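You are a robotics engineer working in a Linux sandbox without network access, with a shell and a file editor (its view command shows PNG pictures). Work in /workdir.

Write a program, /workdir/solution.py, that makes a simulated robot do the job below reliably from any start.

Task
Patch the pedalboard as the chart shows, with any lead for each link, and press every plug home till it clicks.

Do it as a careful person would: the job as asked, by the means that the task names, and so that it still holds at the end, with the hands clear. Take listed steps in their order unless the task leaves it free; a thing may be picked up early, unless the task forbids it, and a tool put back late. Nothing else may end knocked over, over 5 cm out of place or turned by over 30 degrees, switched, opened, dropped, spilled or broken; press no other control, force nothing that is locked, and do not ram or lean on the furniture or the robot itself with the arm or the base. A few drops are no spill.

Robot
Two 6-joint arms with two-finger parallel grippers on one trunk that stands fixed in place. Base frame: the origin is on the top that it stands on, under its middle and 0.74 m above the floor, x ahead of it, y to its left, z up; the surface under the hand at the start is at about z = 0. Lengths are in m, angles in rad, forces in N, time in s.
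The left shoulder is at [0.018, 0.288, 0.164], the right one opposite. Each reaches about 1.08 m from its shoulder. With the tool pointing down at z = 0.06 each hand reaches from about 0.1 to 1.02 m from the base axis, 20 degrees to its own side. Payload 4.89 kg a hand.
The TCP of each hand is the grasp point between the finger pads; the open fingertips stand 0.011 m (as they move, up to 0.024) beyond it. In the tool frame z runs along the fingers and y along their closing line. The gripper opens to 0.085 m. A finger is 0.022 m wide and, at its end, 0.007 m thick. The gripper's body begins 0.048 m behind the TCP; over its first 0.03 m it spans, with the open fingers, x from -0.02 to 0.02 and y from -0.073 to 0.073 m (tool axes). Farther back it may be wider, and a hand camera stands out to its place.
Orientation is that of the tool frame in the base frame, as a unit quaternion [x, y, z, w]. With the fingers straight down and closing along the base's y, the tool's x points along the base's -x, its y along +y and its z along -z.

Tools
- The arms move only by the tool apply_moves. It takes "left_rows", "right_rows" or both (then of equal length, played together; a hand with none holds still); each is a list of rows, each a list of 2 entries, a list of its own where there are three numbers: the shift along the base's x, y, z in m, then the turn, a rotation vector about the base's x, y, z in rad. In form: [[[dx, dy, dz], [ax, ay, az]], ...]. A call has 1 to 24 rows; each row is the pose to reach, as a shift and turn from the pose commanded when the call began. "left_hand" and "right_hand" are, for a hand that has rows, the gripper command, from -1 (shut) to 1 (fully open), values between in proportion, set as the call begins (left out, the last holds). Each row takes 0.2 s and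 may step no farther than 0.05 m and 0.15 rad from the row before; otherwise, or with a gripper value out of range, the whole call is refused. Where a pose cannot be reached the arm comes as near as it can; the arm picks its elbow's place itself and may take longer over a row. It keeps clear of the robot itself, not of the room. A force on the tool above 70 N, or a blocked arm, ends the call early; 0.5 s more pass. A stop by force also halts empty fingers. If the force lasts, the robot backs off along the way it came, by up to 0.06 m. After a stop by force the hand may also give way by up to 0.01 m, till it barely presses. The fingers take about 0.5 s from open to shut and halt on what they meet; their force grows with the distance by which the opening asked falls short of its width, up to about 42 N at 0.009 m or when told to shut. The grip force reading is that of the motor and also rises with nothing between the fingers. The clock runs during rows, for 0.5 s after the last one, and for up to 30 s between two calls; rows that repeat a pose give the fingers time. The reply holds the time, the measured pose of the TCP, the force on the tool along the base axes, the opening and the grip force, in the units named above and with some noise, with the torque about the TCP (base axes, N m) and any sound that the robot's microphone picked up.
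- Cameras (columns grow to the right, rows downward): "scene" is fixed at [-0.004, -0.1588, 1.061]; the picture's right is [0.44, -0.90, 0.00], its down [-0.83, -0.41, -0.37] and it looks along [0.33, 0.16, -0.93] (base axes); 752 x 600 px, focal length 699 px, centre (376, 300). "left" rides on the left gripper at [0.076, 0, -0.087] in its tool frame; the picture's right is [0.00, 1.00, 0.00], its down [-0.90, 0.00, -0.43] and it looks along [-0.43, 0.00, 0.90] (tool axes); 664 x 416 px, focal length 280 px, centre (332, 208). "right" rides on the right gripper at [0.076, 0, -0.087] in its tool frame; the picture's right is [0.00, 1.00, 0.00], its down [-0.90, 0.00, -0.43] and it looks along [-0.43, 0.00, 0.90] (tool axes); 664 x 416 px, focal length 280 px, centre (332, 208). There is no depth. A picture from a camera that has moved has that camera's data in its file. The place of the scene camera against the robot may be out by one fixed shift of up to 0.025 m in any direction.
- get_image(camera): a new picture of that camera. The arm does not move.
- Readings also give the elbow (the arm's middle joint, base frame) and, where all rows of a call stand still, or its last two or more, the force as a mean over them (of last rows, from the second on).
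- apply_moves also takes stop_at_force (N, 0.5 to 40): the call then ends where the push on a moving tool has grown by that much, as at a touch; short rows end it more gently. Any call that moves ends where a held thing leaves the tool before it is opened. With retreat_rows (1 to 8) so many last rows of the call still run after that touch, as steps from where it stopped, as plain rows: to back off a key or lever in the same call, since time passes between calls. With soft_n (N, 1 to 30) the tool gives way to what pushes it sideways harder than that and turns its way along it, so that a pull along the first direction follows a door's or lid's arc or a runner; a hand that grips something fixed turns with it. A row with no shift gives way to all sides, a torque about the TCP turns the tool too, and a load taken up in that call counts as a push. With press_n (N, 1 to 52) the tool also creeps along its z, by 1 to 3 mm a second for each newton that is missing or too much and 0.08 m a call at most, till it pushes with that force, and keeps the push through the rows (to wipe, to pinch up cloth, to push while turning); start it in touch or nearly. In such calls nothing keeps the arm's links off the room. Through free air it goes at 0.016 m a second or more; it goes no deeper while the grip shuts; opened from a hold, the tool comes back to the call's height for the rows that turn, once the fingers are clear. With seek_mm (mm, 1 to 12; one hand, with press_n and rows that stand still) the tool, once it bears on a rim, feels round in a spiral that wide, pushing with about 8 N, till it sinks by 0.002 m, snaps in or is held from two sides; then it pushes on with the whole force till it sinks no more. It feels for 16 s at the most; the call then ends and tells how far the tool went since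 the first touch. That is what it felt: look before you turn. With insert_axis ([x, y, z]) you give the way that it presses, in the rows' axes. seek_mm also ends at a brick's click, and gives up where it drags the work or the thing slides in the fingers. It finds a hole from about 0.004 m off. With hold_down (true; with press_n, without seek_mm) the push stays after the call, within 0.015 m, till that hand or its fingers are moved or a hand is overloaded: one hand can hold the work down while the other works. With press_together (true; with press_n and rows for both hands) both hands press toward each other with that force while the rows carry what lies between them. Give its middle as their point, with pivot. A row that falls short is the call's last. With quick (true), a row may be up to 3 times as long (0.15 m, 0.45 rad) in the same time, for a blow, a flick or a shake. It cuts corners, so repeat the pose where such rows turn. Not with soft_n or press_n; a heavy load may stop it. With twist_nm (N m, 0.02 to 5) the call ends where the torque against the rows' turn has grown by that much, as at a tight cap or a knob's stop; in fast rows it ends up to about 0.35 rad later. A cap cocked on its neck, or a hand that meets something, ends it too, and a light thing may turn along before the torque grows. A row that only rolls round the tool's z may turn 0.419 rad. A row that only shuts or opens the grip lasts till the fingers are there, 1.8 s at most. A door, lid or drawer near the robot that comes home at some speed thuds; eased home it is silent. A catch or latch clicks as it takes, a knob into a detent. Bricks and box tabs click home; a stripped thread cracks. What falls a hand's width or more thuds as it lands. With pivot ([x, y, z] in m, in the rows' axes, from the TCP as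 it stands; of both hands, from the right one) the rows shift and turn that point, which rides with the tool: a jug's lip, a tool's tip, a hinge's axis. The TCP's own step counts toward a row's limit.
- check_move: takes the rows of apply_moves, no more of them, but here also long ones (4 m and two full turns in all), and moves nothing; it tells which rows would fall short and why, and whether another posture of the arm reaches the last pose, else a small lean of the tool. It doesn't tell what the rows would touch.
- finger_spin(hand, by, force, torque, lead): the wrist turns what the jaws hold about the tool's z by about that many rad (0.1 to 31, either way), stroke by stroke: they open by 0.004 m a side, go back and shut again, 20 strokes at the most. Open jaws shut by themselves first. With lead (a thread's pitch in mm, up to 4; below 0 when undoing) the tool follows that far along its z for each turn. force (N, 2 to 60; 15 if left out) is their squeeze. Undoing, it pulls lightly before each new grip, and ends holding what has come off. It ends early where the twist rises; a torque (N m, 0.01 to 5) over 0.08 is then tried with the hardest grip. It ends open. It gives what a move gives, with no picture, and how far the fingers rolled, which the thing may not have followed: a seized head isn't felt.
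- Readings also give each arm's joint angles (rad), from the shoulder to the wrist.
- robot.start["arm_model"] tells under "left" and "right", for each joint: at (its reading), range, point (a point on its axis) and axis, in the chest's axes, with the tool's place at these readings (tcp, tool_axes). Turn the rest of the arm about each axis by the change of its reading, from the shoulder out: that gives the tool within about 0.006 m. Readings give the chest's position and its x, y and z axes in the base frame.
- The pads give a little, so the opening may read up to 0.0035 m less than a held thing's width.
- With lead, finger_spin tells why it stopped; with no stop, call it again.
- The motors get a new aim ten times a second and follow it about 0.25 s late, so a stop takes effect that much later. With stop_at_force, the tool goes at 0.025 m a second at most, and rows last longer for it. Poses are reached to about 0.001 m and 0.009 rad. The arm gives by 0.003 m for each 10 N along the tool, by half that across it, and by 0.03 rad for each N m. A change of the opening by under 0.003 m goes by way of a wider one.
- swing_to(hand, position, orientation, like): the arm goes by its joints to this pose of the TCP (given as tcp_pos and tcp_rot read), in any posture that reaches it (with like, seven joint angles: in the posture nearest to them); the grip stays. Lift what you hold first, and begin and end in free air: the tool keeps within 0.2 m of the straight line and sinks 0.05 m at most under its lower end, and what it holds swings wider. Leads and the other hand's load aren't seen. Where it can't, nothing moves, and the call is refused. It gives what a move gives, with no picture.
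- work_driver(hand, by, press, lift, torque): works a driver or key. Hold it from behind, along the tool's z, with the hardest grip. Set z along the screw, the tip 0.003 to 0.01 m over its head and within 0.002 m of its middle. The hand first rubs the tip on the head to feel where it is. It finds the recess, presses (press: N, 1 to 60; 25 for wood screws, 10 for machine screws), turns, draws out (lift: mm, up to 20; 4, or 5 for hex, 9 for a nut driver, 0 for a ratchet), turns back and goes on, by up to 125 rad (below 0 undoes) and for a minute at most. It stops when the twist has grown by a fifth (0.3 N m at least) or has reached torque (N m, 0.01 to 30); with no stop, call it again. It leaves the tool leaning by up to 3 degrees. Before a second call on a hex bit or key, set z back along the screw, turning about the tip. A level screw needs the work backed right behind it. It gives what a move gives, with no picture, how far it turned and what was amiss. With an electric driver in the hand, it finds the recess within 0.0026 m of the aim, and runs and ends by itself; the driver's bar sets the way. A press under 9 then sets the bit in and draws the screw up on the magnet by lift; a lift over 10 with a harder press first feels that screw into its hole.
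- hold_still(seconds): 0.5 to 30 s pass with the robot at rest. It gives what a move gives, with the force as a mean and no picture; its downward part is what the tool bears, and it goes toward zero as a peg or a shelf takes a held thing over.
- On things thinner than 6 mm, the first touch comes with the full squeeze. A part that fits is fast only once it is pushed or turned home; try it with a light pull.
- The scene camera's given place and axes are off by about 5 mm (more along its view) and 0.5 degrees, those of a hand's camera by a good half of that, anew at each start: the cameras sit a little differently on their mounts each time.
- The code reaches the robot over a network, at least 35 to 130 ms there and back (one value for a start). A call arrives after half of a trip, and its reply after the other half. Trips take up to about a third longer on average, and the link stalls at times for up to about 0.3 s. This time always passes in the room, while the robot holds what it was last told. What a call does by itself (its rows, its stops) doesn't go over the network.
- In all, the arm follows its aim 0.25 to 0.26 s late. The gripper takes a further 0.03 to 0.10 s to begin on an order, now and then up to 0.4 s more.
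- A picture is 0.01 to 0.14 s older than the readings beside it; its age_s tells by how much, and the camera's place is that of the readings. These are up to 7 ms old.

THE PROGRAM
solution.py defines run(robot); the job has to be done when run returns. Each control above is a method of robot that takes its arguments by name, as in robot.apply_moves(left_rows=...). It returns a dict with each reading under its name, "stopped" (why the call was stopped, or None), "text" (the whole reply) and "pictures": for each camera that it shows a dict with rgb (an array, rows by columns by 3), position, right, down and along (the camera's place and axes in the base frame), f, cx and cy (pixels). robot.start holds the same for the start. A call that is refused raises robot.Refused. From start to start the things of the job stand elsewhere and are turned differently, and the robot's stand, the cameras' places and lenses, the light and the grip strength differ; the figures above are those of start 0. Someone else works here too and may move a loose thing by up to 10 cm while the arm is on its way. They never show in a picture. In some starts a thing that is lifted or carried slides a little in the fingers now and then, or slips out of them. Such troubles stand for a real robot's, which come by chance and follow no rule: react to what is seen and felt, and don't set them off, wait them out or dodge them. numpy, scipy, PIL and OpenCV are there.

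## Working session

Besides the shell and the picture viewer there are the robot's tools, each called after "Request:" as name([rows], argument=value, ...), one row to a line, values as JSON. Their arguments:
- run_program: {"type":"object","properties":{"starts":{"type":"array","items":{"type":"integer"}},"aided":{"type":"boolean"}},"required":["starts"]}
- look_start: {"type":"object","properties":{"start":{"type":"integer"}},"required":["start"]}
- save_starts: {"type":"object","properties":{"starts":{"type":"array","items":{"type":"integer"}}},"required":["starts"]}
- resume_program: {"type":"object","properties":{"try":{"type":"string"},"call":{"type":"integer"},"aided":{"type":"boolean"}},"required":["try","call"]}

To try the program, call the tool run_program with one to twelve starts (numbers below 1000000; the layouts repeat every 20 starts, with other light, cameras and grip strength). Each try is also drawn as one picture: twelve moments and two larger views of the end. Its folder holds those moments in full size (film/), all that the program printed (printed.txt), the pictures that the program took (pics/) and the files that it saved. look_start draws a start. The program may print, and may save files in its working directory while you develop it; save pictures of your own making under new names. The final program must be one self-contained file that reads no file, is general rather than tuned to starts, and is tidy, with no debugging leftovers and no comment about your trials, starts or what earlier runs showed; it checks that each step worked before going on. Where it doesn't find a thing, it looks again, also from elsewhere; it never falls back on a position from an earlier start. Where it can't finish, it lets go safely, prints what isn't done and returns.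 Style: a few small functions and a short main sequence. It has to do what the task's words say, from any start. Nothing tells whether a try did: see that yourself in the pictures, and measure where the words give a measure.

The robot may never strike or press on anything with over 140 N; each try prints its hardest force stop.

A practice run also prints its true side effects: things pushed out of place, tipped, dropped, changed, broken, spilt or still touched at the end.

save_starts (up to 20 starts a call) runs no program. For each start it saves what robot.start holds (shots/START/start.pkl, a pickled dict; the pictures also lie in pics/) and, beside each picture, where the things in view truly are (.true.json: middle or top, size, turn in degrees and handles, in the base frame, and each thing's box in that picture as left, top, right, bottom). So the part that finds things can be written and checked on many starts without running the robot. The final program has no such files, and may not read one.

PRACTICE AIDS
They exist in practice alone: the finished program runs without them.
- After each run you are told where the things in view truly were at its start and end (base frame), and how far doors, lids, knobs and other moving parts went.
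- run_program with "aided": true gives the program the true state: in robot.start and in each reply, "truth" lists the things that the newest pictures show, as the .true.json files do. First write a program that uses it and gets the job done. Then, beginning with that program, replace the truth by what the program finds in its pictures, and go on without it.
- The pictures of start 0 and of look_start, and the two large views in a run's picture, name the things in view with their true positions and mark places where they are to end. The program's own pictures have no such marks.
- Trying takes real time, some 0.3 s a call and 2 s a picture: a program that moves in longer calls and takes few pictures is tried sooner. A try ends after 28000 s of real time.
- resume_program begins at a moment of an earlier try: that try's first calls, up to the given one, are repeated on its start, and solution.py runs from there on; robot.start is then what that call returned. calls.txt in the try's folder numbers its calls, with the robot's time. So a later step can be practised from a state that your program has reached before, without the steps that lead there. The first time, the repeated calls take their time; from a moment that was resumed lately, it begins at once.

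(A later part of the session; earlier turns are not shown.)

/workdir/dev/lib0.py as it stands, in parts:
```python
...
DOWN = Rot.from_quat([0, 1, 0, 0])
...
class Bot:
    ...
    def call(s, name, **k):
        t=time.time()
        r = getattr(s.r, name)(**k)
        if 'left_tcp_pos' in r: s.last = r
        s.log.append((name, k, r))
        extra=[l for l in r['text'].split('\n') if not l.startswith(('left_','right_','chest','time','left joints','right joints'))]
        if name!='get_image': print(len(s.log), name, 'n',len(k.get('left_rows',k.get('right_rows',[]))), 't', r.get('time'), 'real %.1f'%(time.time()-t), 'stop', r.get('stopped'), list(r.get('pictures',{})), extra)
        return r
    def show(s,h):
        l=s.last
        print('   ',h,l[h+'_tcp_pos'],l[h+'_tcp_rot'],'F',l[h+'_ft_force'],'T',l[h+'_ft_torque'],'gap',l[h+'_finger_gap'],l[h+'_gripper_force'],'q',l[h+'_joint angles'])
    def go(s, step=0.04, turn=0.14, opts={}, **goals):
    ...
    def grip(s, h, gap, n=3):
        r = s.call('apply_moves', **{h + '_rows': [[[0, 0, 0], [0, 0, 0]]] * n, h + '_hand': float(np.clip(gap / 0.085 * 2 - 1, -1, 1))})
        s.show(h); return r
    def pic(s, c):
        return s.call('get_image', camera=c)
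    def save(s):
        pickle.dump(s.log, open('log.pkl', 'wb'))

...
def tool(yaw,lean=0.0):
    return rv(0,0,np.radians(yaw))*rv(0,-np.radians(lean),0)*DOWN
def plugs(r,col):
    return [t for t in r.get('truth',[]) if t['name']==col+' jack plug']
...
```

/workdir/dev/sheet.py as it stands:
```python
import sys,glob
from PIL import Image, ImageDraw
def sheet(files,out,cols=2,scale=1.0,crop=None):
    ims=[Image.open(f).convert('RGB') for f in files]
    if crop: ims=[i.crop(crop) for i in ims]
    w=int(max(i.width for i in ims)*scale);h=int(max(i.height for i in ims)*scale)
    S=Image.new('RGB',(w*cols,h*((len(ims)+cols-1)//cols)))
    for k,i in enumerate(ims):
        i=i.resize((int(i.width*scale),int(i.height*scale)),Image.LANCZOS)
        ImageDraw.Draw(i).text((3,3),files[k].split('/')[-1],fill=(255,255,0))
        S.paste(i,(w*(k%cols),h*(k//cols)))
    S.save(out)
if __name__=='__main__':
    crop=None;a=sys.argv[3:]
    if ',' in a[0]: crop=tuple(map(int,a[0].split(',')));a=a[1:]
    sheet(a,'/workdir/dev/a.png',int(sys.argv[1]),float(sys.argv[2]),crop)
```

View /workdir/dev/a.png

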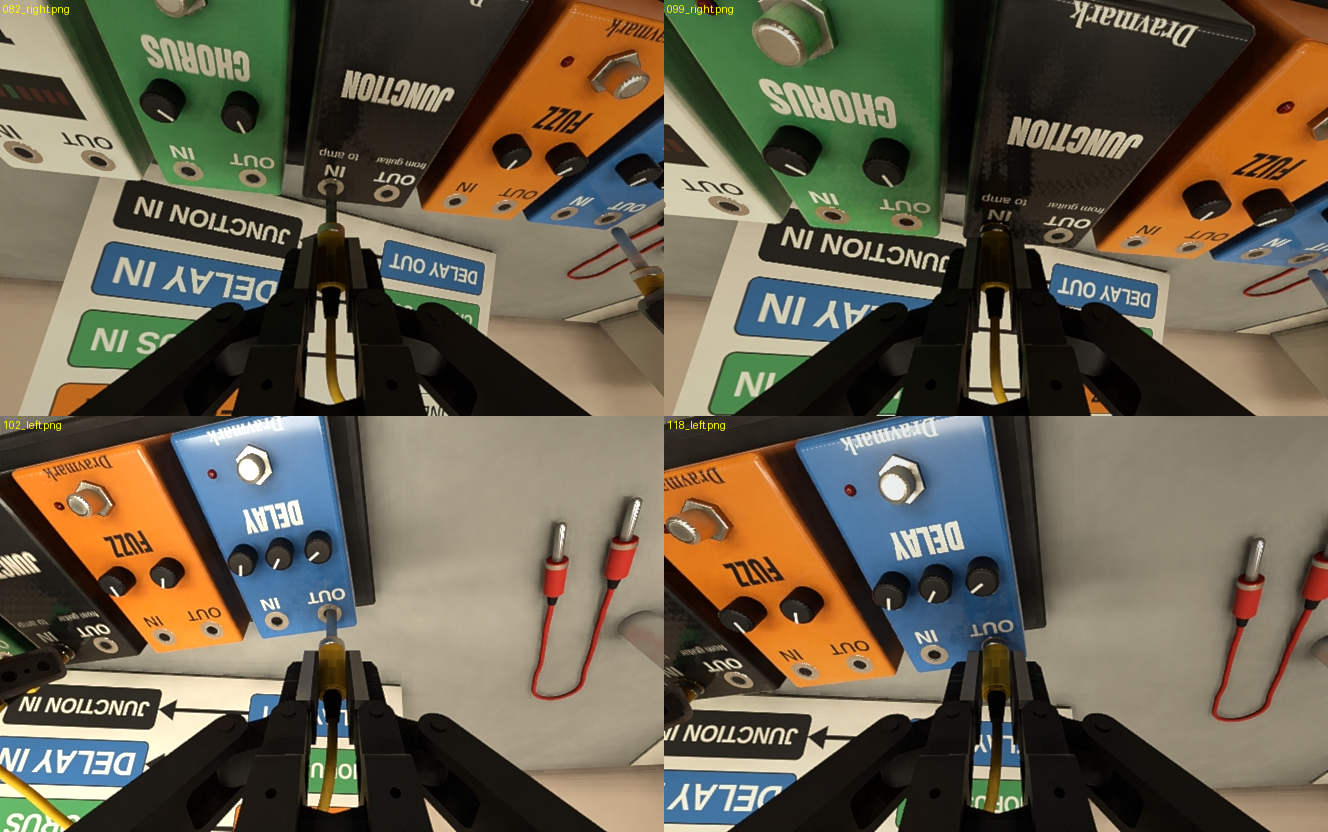

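```bash
cd /workdir; tail -1 runs/008_start4/calls.txt; cat > dev/e1.py <<'EOF'
def run(robot):
    b = Bot(robot)
    print(robot.start['text'])
    b.grip('left',0.024); b.grip('right',0.024)
    g={h:(b.cmd[h][0]+[-0.05,0,0.03],b.cmd[h][1]) for h in b.cmd}
    b.go(**g,step=0.015)
    b.pic('left'); b.pic('right')
    b.go(left=([0.25,0.3,0.3],DOWN),right=([0.3,-0.1,0.2],tool(0,15)))
    b.pic('right');r=b.pic('scene'); print([t for t in r['truth'] if 'yellow' in t['name']])
    b.go(left=([0.25,0.3,0.3],DOWN),right=([0.3,-0.039,0.15],tool(4,30)))
    R=tool(4,30)
    b.go(right=([0.387,-0.039,0.099],R),step=0.01)
    b.grip('right',0)
    b.pic('right')
    p=b.cmd['right'][0]
    for i in range(8):
        p=p+[0,0,0.002]
        r=b.go(right=(p,R),step=0.002)
        print(min(plugs(r,'yellow'),key=lambda t:t['centre'][1])['centre'])
    b.save()
EOF
cat dev/lib0.py dev/e1.py > solution.py
```

```text
99 89.4 s get_image
```

Request:
resume_program(try="runs/008_start4", call=99, aided=true)

```text
start 4: the program ran to its end; ended at 110 s after 20 calls; force stops 0; side effects: patch yellow b is still touched; picture: runs/009_start4/film.png
truly, at the start (base frame, m): red patch lead middle [0.507, 0.377, 0.003]; red jack plug middle [0.386, 0.367, 0.007], turned -75.0 degrees; red jack plug middle [0.398, 0.325, 0.007], turned -75.0 degrees; yellow patch lead middle [0.372, 0.231, 0.003]; yellow jack plug middle [0.268, 0.293, 0.007], turned -110.0 degrees; yellow jack plug middle [0.252, 0.252, 0.007], turned -110.0 degrees; purple patch lead middle [0.392, -0.296, 0.003]; purple jack plug middle [0.277, -0.263, 0.007], turned -98.0 degrees; purple jack plug middle [0.271, -0.306, 0.007], turned -98.0 degrees; grey patch lead middle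 [0.483, -0.369, 0.003]; grey jack plug middle [0.369, -0.327, 0.007], turned -99.0 degrees; grey jack plug middle [0.362, -0.371, 0.007], turned -99.0 degrees; pink patch lead middle [0.38, -0.436, 0.003]; pink jack plug middle [0.259, -0.426, 0.007], turned -84.0 degrees; pink jack plug middle [0.264, -0.47, 0.007], turned -84.0 degrees; patch chart middle [0.592, -0.011, 0.133], turned -100.0 degrees
truly, at the end (base frame, m): red patch lead middle [0.507, 0.377, 0.003]; red jack plug middle [0.386, 0.367, 0.007], turned -75.0 degrees; red jack plug middle [0.398, 0.325, 0.007], turned -75.0 degrees; yellow patch lead middle [0.437, 0.06, 0.156]; yellow jack plug middle [0.38, 0.151, 0.071], turned -86.0 degrees; yellow jack plug middle [0.393, -0.039, 0.086], turned -90.0 degrees; purple patch lead middle [0.392, -0.296, 0.003]; grey patch lead middle [0.483, -0.369, 0.003]; pedalboard middle [0.348, -0.025, 0.039], turned -86.0 degrees; patch chart middle [0.592, -0.011, 0.133], turned -100.0 degrees; fuse cap middle [0.348, 0.426, 0.01], turned -90.0 degrees; valve shield middle [0.47, 0.426, 0.029], turned -90.0 degrees; valve shield middle [0.47, 0.488, 0.029], turned -90.0 degrees
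] T [0.02, 0.01, -0.02] gap 0.0245 0.1 q [0.904, -0.021, 0.0, 2.36, 2.702, 1.943, 0.764]
10 apply_moves n 11 t 100.6 real 1.2 stop None [] []
    right [0.3858, -0.0404, 0.0902] [-0.034, 0.967, 0.011, 0.253] F [0.5, 1.0, 0.6] T [0.0, 0.01, 0.02] gap 0.0245 0.6 q [0.738, 0.201, 0.0, 2.325, 2.943, 1.876, 0.602]
11 apply_moves n 3 t 102.0 real 1.1 stop None [] []
    right [0.3856, -0.0401, 0.091] [-0.035, 0.967, 0.012, 0.253] F [0.0, 2.6, 2.1] T [0.06, 0.01, 0.04] gap 0.014 43.8 q [0.738, 0.199, 0.0, 2.325, 2.943, 1.873, 0.602]
13 apply_moves n 2 t 103.0 real 0.7 stop None [] []
    right [0.3856, -0.04, 0.091] [-0.035, 0.967, 0.011, 0.253] F [0.0, 0.2, 0.4] T [0.04, -0.01, 0.04] gap 0.014 44.3 q [0.74, 0.199, 0.0, 2.323, 2.941, 1.874, 0.602]
[0.393, -0.039, 0.071]
14 apply_moves n 2 t 104.0 real 0.8 stop None [] []
    right [0.3856, -0.0397, 0.0911] [-0.034, 0.967, 0.008, 0.252] F [1.6, -2.7, -8.7] T [-0.13, 0.04, 0.03] gap 0.014 44.0 q [0.742, 0.199, 0.0, 2.32, 2.93, 1.88, 0.604]
[0.393, -0.039, 0.071]
15 apply_moves n 2 t 105.0 real 0.9 stop None [] []
    right [0.3855, -0.0399, 0.0943] [-0.035, 0.967, 0.011, 0.253] F [1.0, 0.5, -8.7] T [-0.04, 0.03, 0.0] gap 0.014 43.4 q [0.74, 0.19, 0.0, 2.32, 2.927, 1.876, 0.604]
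[0.393, -0.039, 0.074]
16 apply_moves n 2 t 106.0 real 1.0 stop None [] []
    right [0.3858, -0.0395, 0.0954] [-0.035, 0.967, 0.008, 0.251] F [0.4, -1.7, -9.3] T [-0.16, 0.11, -0.01] gap 0.014 44.1 q [0.742, 0.187, 0.0, 2.314, 2.913, 1.88, 0.606]
[0.393, -0.039, 0.076]
17 apply_moves n 2 t 107.0 real 1.0 stop None [] []
    right [0.3854, -0.0396, 0.0982] [-0.034, 0.967, 0.008, 0.254] F [1.7, -2.8, -8.4] T [-0.13, 0.02, 0.0] gap 0.014 43.9 q [0.744, 0.182, 0.0, 2.314, 2.911, 1.881, 0.606]
[0.393, -0.039, 0.078]
18 apply_moves n 2 t 107.9 real 0.9 stop None [] []
    right [0.3854, -0.0398, 0.1003] [-0.034, 0.967, 0.011, 0.254] F [2.8, 0.7, -8.5] T [-0.02, -0.01, -0.02] gap 0.014 43.9 q [0.74, 0.176, 0.0, 2.316, 2.909, 1.878, 0.604]
[0.393, -0.039, 0.08]
19 apply_moves n 2 t 108.9 real 1.1 stop None [] []
    right [0.3852, -0.04, 0.1035] [-0.034, 0.966, 0.011, 0.254] F [1.4, -0.1, -2.9] T [-0.01, 0.01, 0.01] gap 0.014 43.9 q [0.742, 0.168, 0.0, 2.314, 2.902, 1.878, 0.604]
[0.393, -0.039, 0.084]
20 apply_moves n 2 t 109.9 real 0.9 stop None [] []
    right [0.3855, -0.0396, 0.1057] [-0.034, 0.967, 0.008, 0.253] F [-0.1, -1.0, -2.6] T [-0.14, 0.01, -0.05] gap 0.014 43.8 q [0.744, 0.162, 0.0, 2.307, 2.883, 1.881, 0.606]
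[0.393, -0.039, 0.086]
```

```bash
cd /workdir; sed -n '1,32p' runs/009_start4/printed.txt | grep -v '^left_\|^right_\|^chest' | cut -c1-330; python - <<'EOF'
import glob,sys
sys.path.insert(0,'dev')
from sheet import sheet
f=sorted(glob.glob('runs/009_start4/pics/*.png'))
sheet([f[-5],f[-3],f[-2]],'dev/a.png',3,0.75)
EOF
```

```text
taken
1 apply_moves n 3 t 91.1 real 1.9 stop None [] []
    left [0.3723, 0.1521, 0.1039] [0.054, 0.991, -0.008, 0.122] F [0.2, -0.1, 0.4] T [0.02, -0.02, 0.0] gap 0.0242 0.1 q [0.421, -0.098, 0.0, 2.435, 2.571, 1.642, 0.305]
2 apply_moves n 3 t 93.3 real 1.5 stop None [] []
    right [0.3822, -0.0415, 0.0986] [-0.117, 0.962, 0.03, 0.245] F [0.0, -0.6, -1.0] T [-0.02, -0.01, -0.01] gap 0.0245 0.0 q [0.696, 0.154, 0.0, 2.356, 2.964, 1.78, 0.407]
3 apply_moves n 4 t 94.7 real 0.8 stop None [] []
    left [0.322, 0.155, 0.1261] [0.054, 0.991, -0.008, 0.122] F [0.5, -0.2, -0.1] T [-0.01, 0.01, 0.03] gap 0.0242 0.0 q [0.482, -0.264, 0.0, 2.482, 2.45, 1.656, 0.363]
    right [0.3309, -0.041, 0.1207] [-0.117, 0.963, 0.029, 0.24] F [-0.1, -0.5, 0.1] T [0.01, 0.0, 0.0] gap 0.0245 0.0 q [0.789, 0.033, 0.0, 2.393, 2.852, 1.817, 0.492]
6 apply_moves n 6 t 96.6 real 0.8 stop None [] []
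    left [0.2495, 0.2998, 0.2932] [-0.003, 1.0, -0.001, 0.002] F [-0.6, 0.4, -0.6] T [-0.02, 0.0, -0.01] gap 0.0242 0.0 q [-0.077, -0.803, 0.0, 2.178, 1.379, 1.569, -0.073]
    right [0.2986, -0.1007, 0.1923] [-0.002, 0.992, 0.003, 0.125] F [0.1, 0.0, -1.4] T [0.02, 0.01, 0.0] gap 0.0245 0.1 q [0.681, -0.272, 0.0, 2.281, 2.208, 1.721, 0.661]
[{'name': 'yellow patch lead', 'centre': [0.437, 0.059, 0.148], 'corners': [[0.38, 0.151, 0.106], [0.393, -0.039, 0.106], [0.462, 0.014, 0.154], [0.479, 0.09, 0.171]], 'top_z': 0.172}, {'name': 'yellow jack plug', 'centre': [0.38, 0.151, 0.071], 'size': [0.014, 0.014, 0.074], 'yaw': -86.0, 'tilt': 1, 'foot_top_z': [0.034, 0.108]
9 apply_moves n 2 t 97.8 real 0.5 stop None [] []
    left [0.2498, 0.2998, 0.2929] [-0.002, 1.0, 0.002, -0.001] F [-0.9, -0.2, 1.3] T [0.02, -0.02, 0.03] gap 0.0242 0.1 q [-0.07, -0.796, 0.0, 2.176, 1.379, 1.574, -0.066]
    right [0.2996, -0.0408, 0.1409] [-0.035, 0.967, 0.009, 0.253] F [-0.4, -0.1, 0.4] T [0.02, 0.01, -0.02] gap 0.0245 0.1 q [0.904, -0.021, 0.0, 2.36, 2.702, 1.943, 0.764]
10 apply_moves n 11 t 100.6 real 1.2 stop None [] []
    right [0.3858, -0.0404, 0.0902] [-0.034, 0.967, 0.011, 0.253] F [0.5, 1.0, 0.6] T [0.0, 0.01, 0.02] gap 0.0245 0.6 q [0.738, 0.201, 0.0, 2.325, 2.943, 1.876, 0.602]
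11 apply_moves n 3 t 102.0 real 1.1 stop None [] []
    right [0.3856, -0.0401, 0.091] [-0.035, 0.967, 0.012, 0.253] F [0.0, 2.6, 2.1] T [0.06, 0.01, 0.04] gap 0.014 43.8 q [0.738, 0.199, 0.0, 2.325, 2.943, 1.873, 0.602]
13 apply_moves n 2 t 103.0 real 0.7 stop None [] []
    right [0.3856, -0.04, 0.091] [-0.035, 0.967, 0.011, 0.253] F [0.0, 0.2, 0.4] T [0.04, -0.01, 0.04] gap 0.014 44.3 q [0.74, 0.199, 0.0, 2.323, 2.941, 1.874, 0.602]
[0.393, -0.039, 0.071]
14 apply_moves n 2 t 104.0 real 0.8 stop None [] []
    right [0.3856, -0.0397, 0.0911] [-0.034, 0.967, 0.008, 0.252] F [1.6, -2.7, -8.7] T [-0.13, 0.04, 0.03] gap 0.014 44.0 q [0.742, 0.199, 0.0, 2.32, 2.93, 1.88, 0.604]
[0.393, -0.039, 0.071]
15 apply_moves n 2 t 105.0 real 0.9 stop None [] []
    right [0.3855, -0.0399, 0.0943] [-0.035, 0.967, 0.011, 0.253] F [1.0, 0.5, -8.7] T [-0.04, 0.03, 0.0] gap 0.014 43.4 q [0.74, 0.19, 0.0, 2.32, 2.927, 1.876, 0.604]
[0.393, -0.039, 0.074]
16 apply_moves n 2 t 106.0 real 1.0 stop None [] []
    right [0.3858, -0.0395, 0.0954] [-0.035, 0.967, 0.008, 0.251] F [0.4, -1.7, -9.3] T [-0.16, 0.11, -0.01] gap 0.014 44.1 q [0.742, 0.187, 0.0, 2.314, 2.913, 1.88, 0.606]
[0.393, -0.039, 0.076]
17 apply_moves n 2 t 107.0 real 1.0 stop None [] []
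```

View /workdir/dev/a.png

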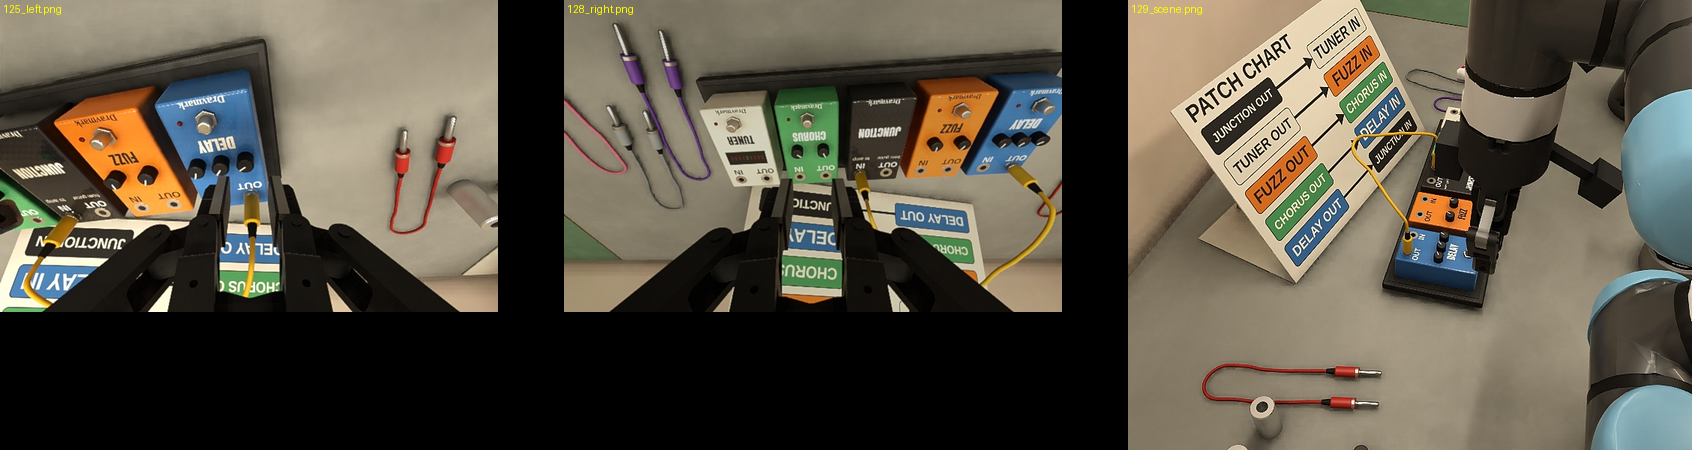

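```bash
cd /workdir; cat > dev/e1.py <<'EOF'
import re
def chk(b,h,poses):
    p0,R0=b.cmd[h]
    rows=[[(np.array(p)-p0).tolist(),(R*R0.inv()).as_rotvec().tolist()] for p,R in poses]
    return b.r.check_move(**{h+'_rows':rows})
def run(robot):
    b = Bot(robot)
    b.go(left=([0.52,0.2,0.4],DOWN), right=([0.5,-0.2,0.4],DOWN))
    b.go(left=([0.4,0.45,0.35],DOWN), right=([0.3,-0.2,0.35],DOWN))
    first=True
    for lean in (0,-15,-30,-42):
      out=[]
      for y in (0.1,0.15,0.2,0.25,0.3,0.35,0.4,0.45,0.5):
        R=tool(0,lean); z=R.apply([0,0,1])
        xs=np.arange(0.36,0.02,-0.015)
        r=chk(b,'left',[(np.array([x,y,0.007])-0.016*z,R) for x in xs])
        if first: print(r); first=False
        m=re.search(r'rows? (\d+)',r['text'])
        out.append(round(xs[int(m.group(1))-1],3) if m else None)
      print(lean,[float(o) if o else o for o in out])
    b.pic('right')
    b.go(right=([0.15,-0.08,0.2],DOWN))
    r=b.pic('right'); ps=plugs(r,'purple'); print([(t['centre'],t['yaw']) for t in ps])
    t=ps[0]; a=t['yaw']+90; d=np.array([np.cos(np.radians(a)),np.sin(np.radians(a)),0]); c=np.array(t['centre'])+d*0.01
    R=tool(a,0); z=R.apply([0,0,1])
    b.grip('right',0.035)
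    b.go(right=(c+[0,0,0.05]-z*0.02,R))
    b.go(right=(c-z*0.02,R),opts=dict(stop_at_force=4))
    b.grip('right',0)
    for k in range(1,9):
        r=b.go(right=(c-z*0.02+[0,0,0.04*k],R),step=0.02,opts=dict(stop_at_force=12))
        if k in(2,4,8): b.pic('scene');r=b.pic('right')
        print([t for t in r['truth'] if t['name'] in('purple patch lead',)])
        if r['stopped']: break
    b.save()
EOF
cat dev/lib0.py dev/e1.py > solution.py
```

```text
(no output)
```

Request:
run_program(starts=[1], aided=true)

```text
start 1: the program ran to its end; ended at 38 s after 59 calls; force stops 0; side effects: patch purple a is still touched; picture: runs/010_start1/film.png
truly, at the start (base frame, m): red patch lead middle [0.24, 0.268, 0.038]; red jack plug middle [0.152, 0.329, 0.007], turned -114.0 degrees; yellow patch lead middle [0.359, 0.416, 0.003]; yellow jack plug middle [0.239, 0.404, 0.007], turned -74.0 degrees; yellow jack plug middle [0.251, 0.362, 0.007], turned -74.0 degrees; purple patch lead middle [0.241, -0.01, 0.003]; grey patch lead middle [0.356, -0.203, 0.003]; grey jack plug middle [0.24, -0.238, 0.007], turned -63.0 degrees; grey jack plug middle [0.26, -0.277, 0.007], turned -63.0 degrees; pink patch lead middle [0.448, -0.405, 0.003]; pink jack plug middle [0.343, -0.344, 0.007], turned -110.0 degrees; pink jack plug middle [0.329, -0.386, 0.007], turned -110.0 degrees; patch chart middle [0.596, -0.04, 0.133], turned -83.0 degrees; pedalboard middle [0.308, 0.105, 0.039], turned -87.0 degrees
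truly, at the end (base frame, m): red patch lead middle [0.24, 0.268, 0.038]; red jack plug middle [0.152, 0.329, 0.007], turned -114.0 degrees; red jack plug middle [0.134, 0.289, 0.007], turned -114.0 degrees; yellow patch lead middle [0.359, 0.416, 0.003]; yellow jack plug middle [0.239, 0.404, 0.007], turned -74.0 degrees; yellow jack plug middle [0.251, 0.362, 0.007], turned -74.0 degrees; purple patch lead middle [0.212, 0.004, 0.2]; purple jack plug middle [0.121, -0.037, 0.326], turned -67.0 degrees; purple jack plug middle [0.192, -0.061, 0.03], turned 50.0 degrees; grey patch lead middle [0.356, -0.203, 0.003]; grey jack plug middle [0.24, -0.238, 0.007], turned -63.0 degrees; grey jack plug middle [0.26, -0.277, 0.007], turned -63.0 degrees; pink patch lead middle [0.448, -0.405, 0.003]; pink jack plug middle [0.343, -0.344, 0.007], turned -110.0 degrees; pink jack plug middle [0.329, -0.386, 0.007], turned -110.0 degrees; valve shield middle [0.42, 0.526, 0.029], turned -90.0 degrees
.033, 0.002]], 'top_z': 0.086}]
14 apply_moves n 2 t 25.8 real 2.3 stop None [] []
    right [0.1317, -0.0331, 0.147] [-0.199, 0.98, 0.001, -0.001] F [-0.3, 0.1, -0.3] T [-0.04, 0.04, -0.02] gap 0.0141 36.9 q [1.038, -0.168, 0.0, 2.257, 2.087, 1.569, 0.639]
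[{'name': 'purple patch lead', 'centre': [0.211, -0.02, 0.036], 'corners': [[0.154, -0.024, 0.127], [0.152, -0.086, 0.007], [0.259, -0.002, 0.004], [0.237, 0.026, 0.006]], 'top_z': 0.127}]
15 apply_moves n 3 t 28.0 real 1.9 stop None [] []
    right [0.1318, -0.0333, 0.1868] [-0.199, 0.98, 0.001, -0.001] F [0.0, -0.4, -0.2] T [0.02, -0.01, 0.01] gap 0.0141 36.1 q [1.038, -0.22, 0.0, 2.183, 1.963, 1.569, 0.639]
[{'name': 'purple patch lead', 'centre': [0.201, -0.02, 0.064], 'corners': [[0.136, -0.103, 0.007], [0.136, -0.103, 0.007], [0.245, 0.016, 0.036], [0.237, 0.027, 0.061]], 'top_z': 0.167}]
18 apply_moves n 3 t 30.6 real 2.2 stop None [] []
    right [0.1321, -0.0332, 0.2269] [-0.199, 0.98, 0.001, -0.001] F [1.2, -0.4, -0.8] T [-0.02, 0.01, 0.01] gap 0.0141 36.8 q [1.038, -0.255, 0.0, 2.101, 1.845, 1.569, 0.639]
[{'name': 'purple patch lead', 'centre': [0.198, -0.024, 0.094], 'corners': [[0.136, -0.105, 0.013], [0.136, -0.105, 0.013], [0.237, 0.012, 0.07], [0.231, 0.021, 0.096]], 'top_z': 0.207}]
19 apply_moves n 3 t 32.8 real 2.0 stop None [] []
    right [0.1322, -0.0332, 0.2672] [-0.199, 0.98, 0.0, -0.001] F [-0.3, 0.4, -0.4] T [-0.02, -0.01, 0.0] gap 0.0141 36.5 q [1.037, -0.279, 0.0, 2.012, 1.733, 1.569, 0.639]
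[{'name': 'purple patch lead', 'centre': [0.231, 0.038, 0.155], 'corners': [[0.154, -0.024, 0.247], [0.154, -0.024, 0.247], [0.261, 0.082, 0.149], [0.254, 0.088, 0.167]], 'top_z': 0.247}]
20 apply_moves n 3 t 35.1 real 1.9 stop None [] []
    right [0.1314, -0.0329, 0.3066] [-0.199, 0.98, 0.0, -0.001] F [0.5, -0.4, -0.9] T [0.0, 0.02, -0.02] gap 0.0141 36.8 q [1.04, -0.29, 0.0, 1.918, 1.628, 1.569, 0.641]
[{'name': 'purple patch lead', 'centre': [0.221, 0.017, 0.175], 'corners': [[0.154, -0.023, 0.287], [0.213, -0.033, 0.045], [0.25, 0.057, 0.162], [0.242, 0.064, 0.185]], 'top_z': 0.287}]
21 apply_moves n 2 t 37.4 real 2.3 stop None [] []
    right [0.1311, -0.0333, 0.3464] [-0.199, 0.98, 0.0, -0.001] F [0.7, 0.4, -0.5] T [0.01, 0.01, 0.0] gap 0.0141 37.6 q [1.04, -0.291, 0.0, 1.817, 1.525, 1.569, 0.641]
[{'name': 'purple patch lead', 'centre': [0.212, 0.004, 0.2], 'corners': [[0.153, -0.024, 0.326], [0.205, -0.044, 0.058], [0.236, 0.037, 0.182], [0.232, 0.045, 0.206]], 'top_z': 0.326}]
```

```bash
cd /workdir; sed -n '7,32p' runs/010_start1/printed.txt | cut -c1-900 | sed 's/ q \[.*//'; python - <<'EOF'
import glob,sys
sys.path.insert(0,'dev')
from sheet import sheet
f=sorted(glob.glob('runs/010_start1/pics/*.png'))
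sheet([f[-7],f[-5],f[-3]],'dev/a.png',3,0.75)
EOF
```

```text
{'stopped': None, 'text': "left hand would fall short: row 23 (row 23: the arm would meet the robot's body; short by 0.01 m and 0.0 rad; no clear posture reaches the last pose from here; it does with the tool turned by [-0.524, 0.0, 0.0] rad about the base axes)", 'left hand would fall short': "row 23 (row 23: the arm would meet the robot's body; short by 0.01 m and 0.0 rad; no clear posture reaches the last pose from here; it does with the tool turned by [-0.524, 0.0, 0.0] rad about the base axes)", 'truth': [{'name': 'red patch lead', 'centre': [0.24, 0.268, 0.038], 'corners': [[0.166, 0.274, 0.007], [0.267, 0.219, 0.057], [0.289, 0.271, 0.079], [0.184, 0.315, 0.007]], 'top_z': 0.079}, {'name': 'red jack plug', 'centre': [0.152, 0.329, 0.007], 'size': [0.014, 0.014, 0.074], 'yaw': -114.0, 'tilt': 90, 'foot_top_z': [0.0, 0.014]}, {'name': 'yellow patch lead', 'centre': [0.359, 0.416, 0.
0 [0.03, None, 0.18, 0.24, 0.27, 0.3, 0.3, 0.3, 0.285]
-15 [0.03, None, 0.075, 0.165, 0.21, 0.225, 0.225, 0.225, 0.21]
-30 [None, None, None, 0.135, 0.165, 0.18, 0.165, 0.165, 0.15]
-42 [None, None, None, 0.105, 0.135, 0.15, 0.135, 0.135, 0.135]
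4 apply_moves n 7 t 11.1 real 0.7 stop None [] []
    right [0.1493, -0.0802, 0.2007] [0.0, 1.0, -0.002, 0.001] F [-0.1, -0.1, -0.1] T [0.01, -0.04, 0.01] gap 0.085 0.0
[([0.123, -0.037, 0.007], -67.0), ([0.14, -0.077, 0.007], -67.0)]
6 apply_moves n 3 t 12.9 real 0.6 stop None [] []
    right [0.1502, -0.0794, 0.2009] [0.0, 1.0, 0.0, 0.0] F [-0.4, -0.5, 0.6] T [0.02, -0.03, 0.01] gap 0.0348 0.0
7 apply_moves n 4 t 14.4 real 0.7 stop None [] []
    right [0.1317, -0.0328, 0.0765] [-0.199, 0.98, -0.001, -0.001] F [-0.2, -0.7, -0.5] T [0.0, 0.0, 0.01] gap 0.0348 0.0
8 apply_moves n 2 t 17.1 real 1.0 stop None [] []
    right [0.1322, -0.0333, 0.027] [-0.199, 0.98, 0.0, -0.001] F [0.3, 0.1, -0.1] T [-0.01, 0.02, -0.01] gap 0.0348 0.0
9 apply_moves n 3 t 18.7 real 1.1 stop None [] []
    right [0.1327, -0.033, 0.0272] [-0.199, 0.98, 0.0, 0.0] F [-0.5, -0.2, 0.4] T [0.02, 0.0, -0.02] gap 0.0141 37.1
10 apply_moves n 3 t 21.0 real 2.0 stop None [] []
    right [0.1323, -0.0333, 0.067] [-0.199, 0.98, 0.0, -0.001] F [-0.8, 0.4, -1.2] T [-0.02, -0.01, -0.01] gap 0.0141 36.9
[{'name': 'purple patch lead', 'centre': [0.237, -0.011, 0.011], 'corners': [[0.154, -0.024, 0.047], [0.172, -0.064, 0.007], [0.304, 0.005, 0.002], [0.287, 0.035, 0.002]], 'top_z': 0.047}]
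11 apply_moves n 2 t 23.2 real 2.2 stop None [] []
    right [0.1323, -0.0333, 0.1063] [-0.199, 0.98, 0.0, -0.001] F [0.6, 0.8, -0.6] T [0.0, 0.03, -0.01] gap 0.0141 36.4
[{'name': 'purple patch lead', 'centre': [0.223, -0.015, 0.021], 'corners': [[0.154, -0.024, 0.086], [0.159, -0.076, 0.007], [0.283, 0.005, 0.003], [0.263, 0.033, 0.002]], 'top_z': 0.086}]
14 apply_moves n 2 t 25.8 real 2.3 stop None [] []
    right [0.1317, -0.0331, 0.147] [-0.199, 0.98, 0.001, -0.001] F [-0.3, 0.1, -0.3] T [-0.04, 0.04, -0.02] gap 0.0141 36.9
[{'name': 'purple patch lead', 'centre': [0.211, -0.02, 0.036], 'corners': [[0.154, -0.024, 0.127], [0.152, -0.086, 0.007], [0.259, -0.002, 0.004], [0.237, 0.026, 0.006]], 'top_z': 0.127}]
15 apply_moves n 3 t 28.0 real 1.9 stop None [] []
```

View /workdir/dev/a.png

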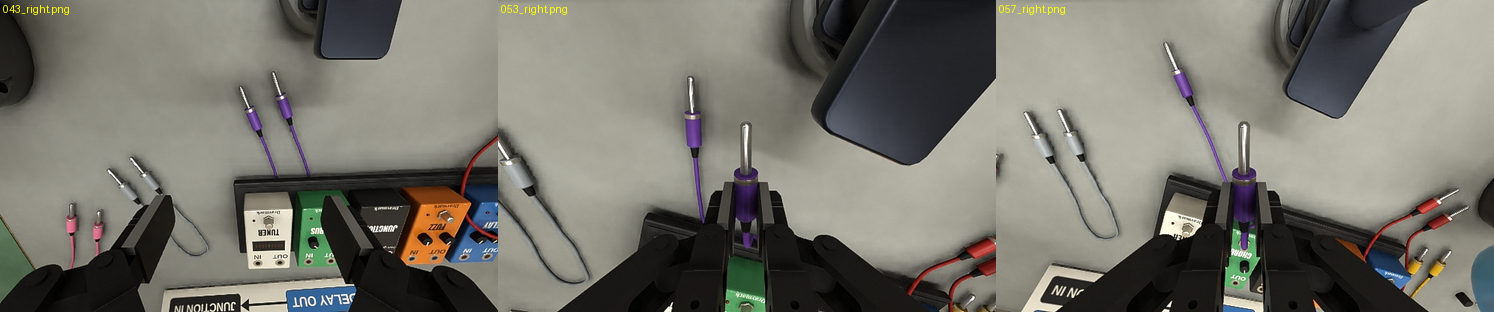

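```bash
cd /workdir; cat > dev/e1.py <<'EOF'
def run(robot):
    b = Bot(robot)
    up={h:(np.r_[b.cmd[h][0][:2],0.42],DOWN) for h in b.cmd}
    b.go(**up)
    def both(x,y,z,yaw,lean):
        b.go(left=([x,y,z],tool(-yaw,lean)),right=([x,-y,z],tool(yaw,lean)),step=0.045)
        for h in ('left','right'):
            r=b.pic(h); log.append(r['truth'])
    log=[]
    both(0.42,0.38,0.38,0,-15)
    both(0.33,0.16,0.40,0,10)
    both(0.22,0.16,0.36,0,-20)
    pickle.dump(log,open('truth.pkl','wb'))
EOF
cat dev/lib0.py dev/e1.py | sed "s/^    def show(s,h):/    def show(s,h):\n        return/; s/if name!='get_image': print/if extra and name!='get_image': print/" > solution.py
```

```text
(no output)
```

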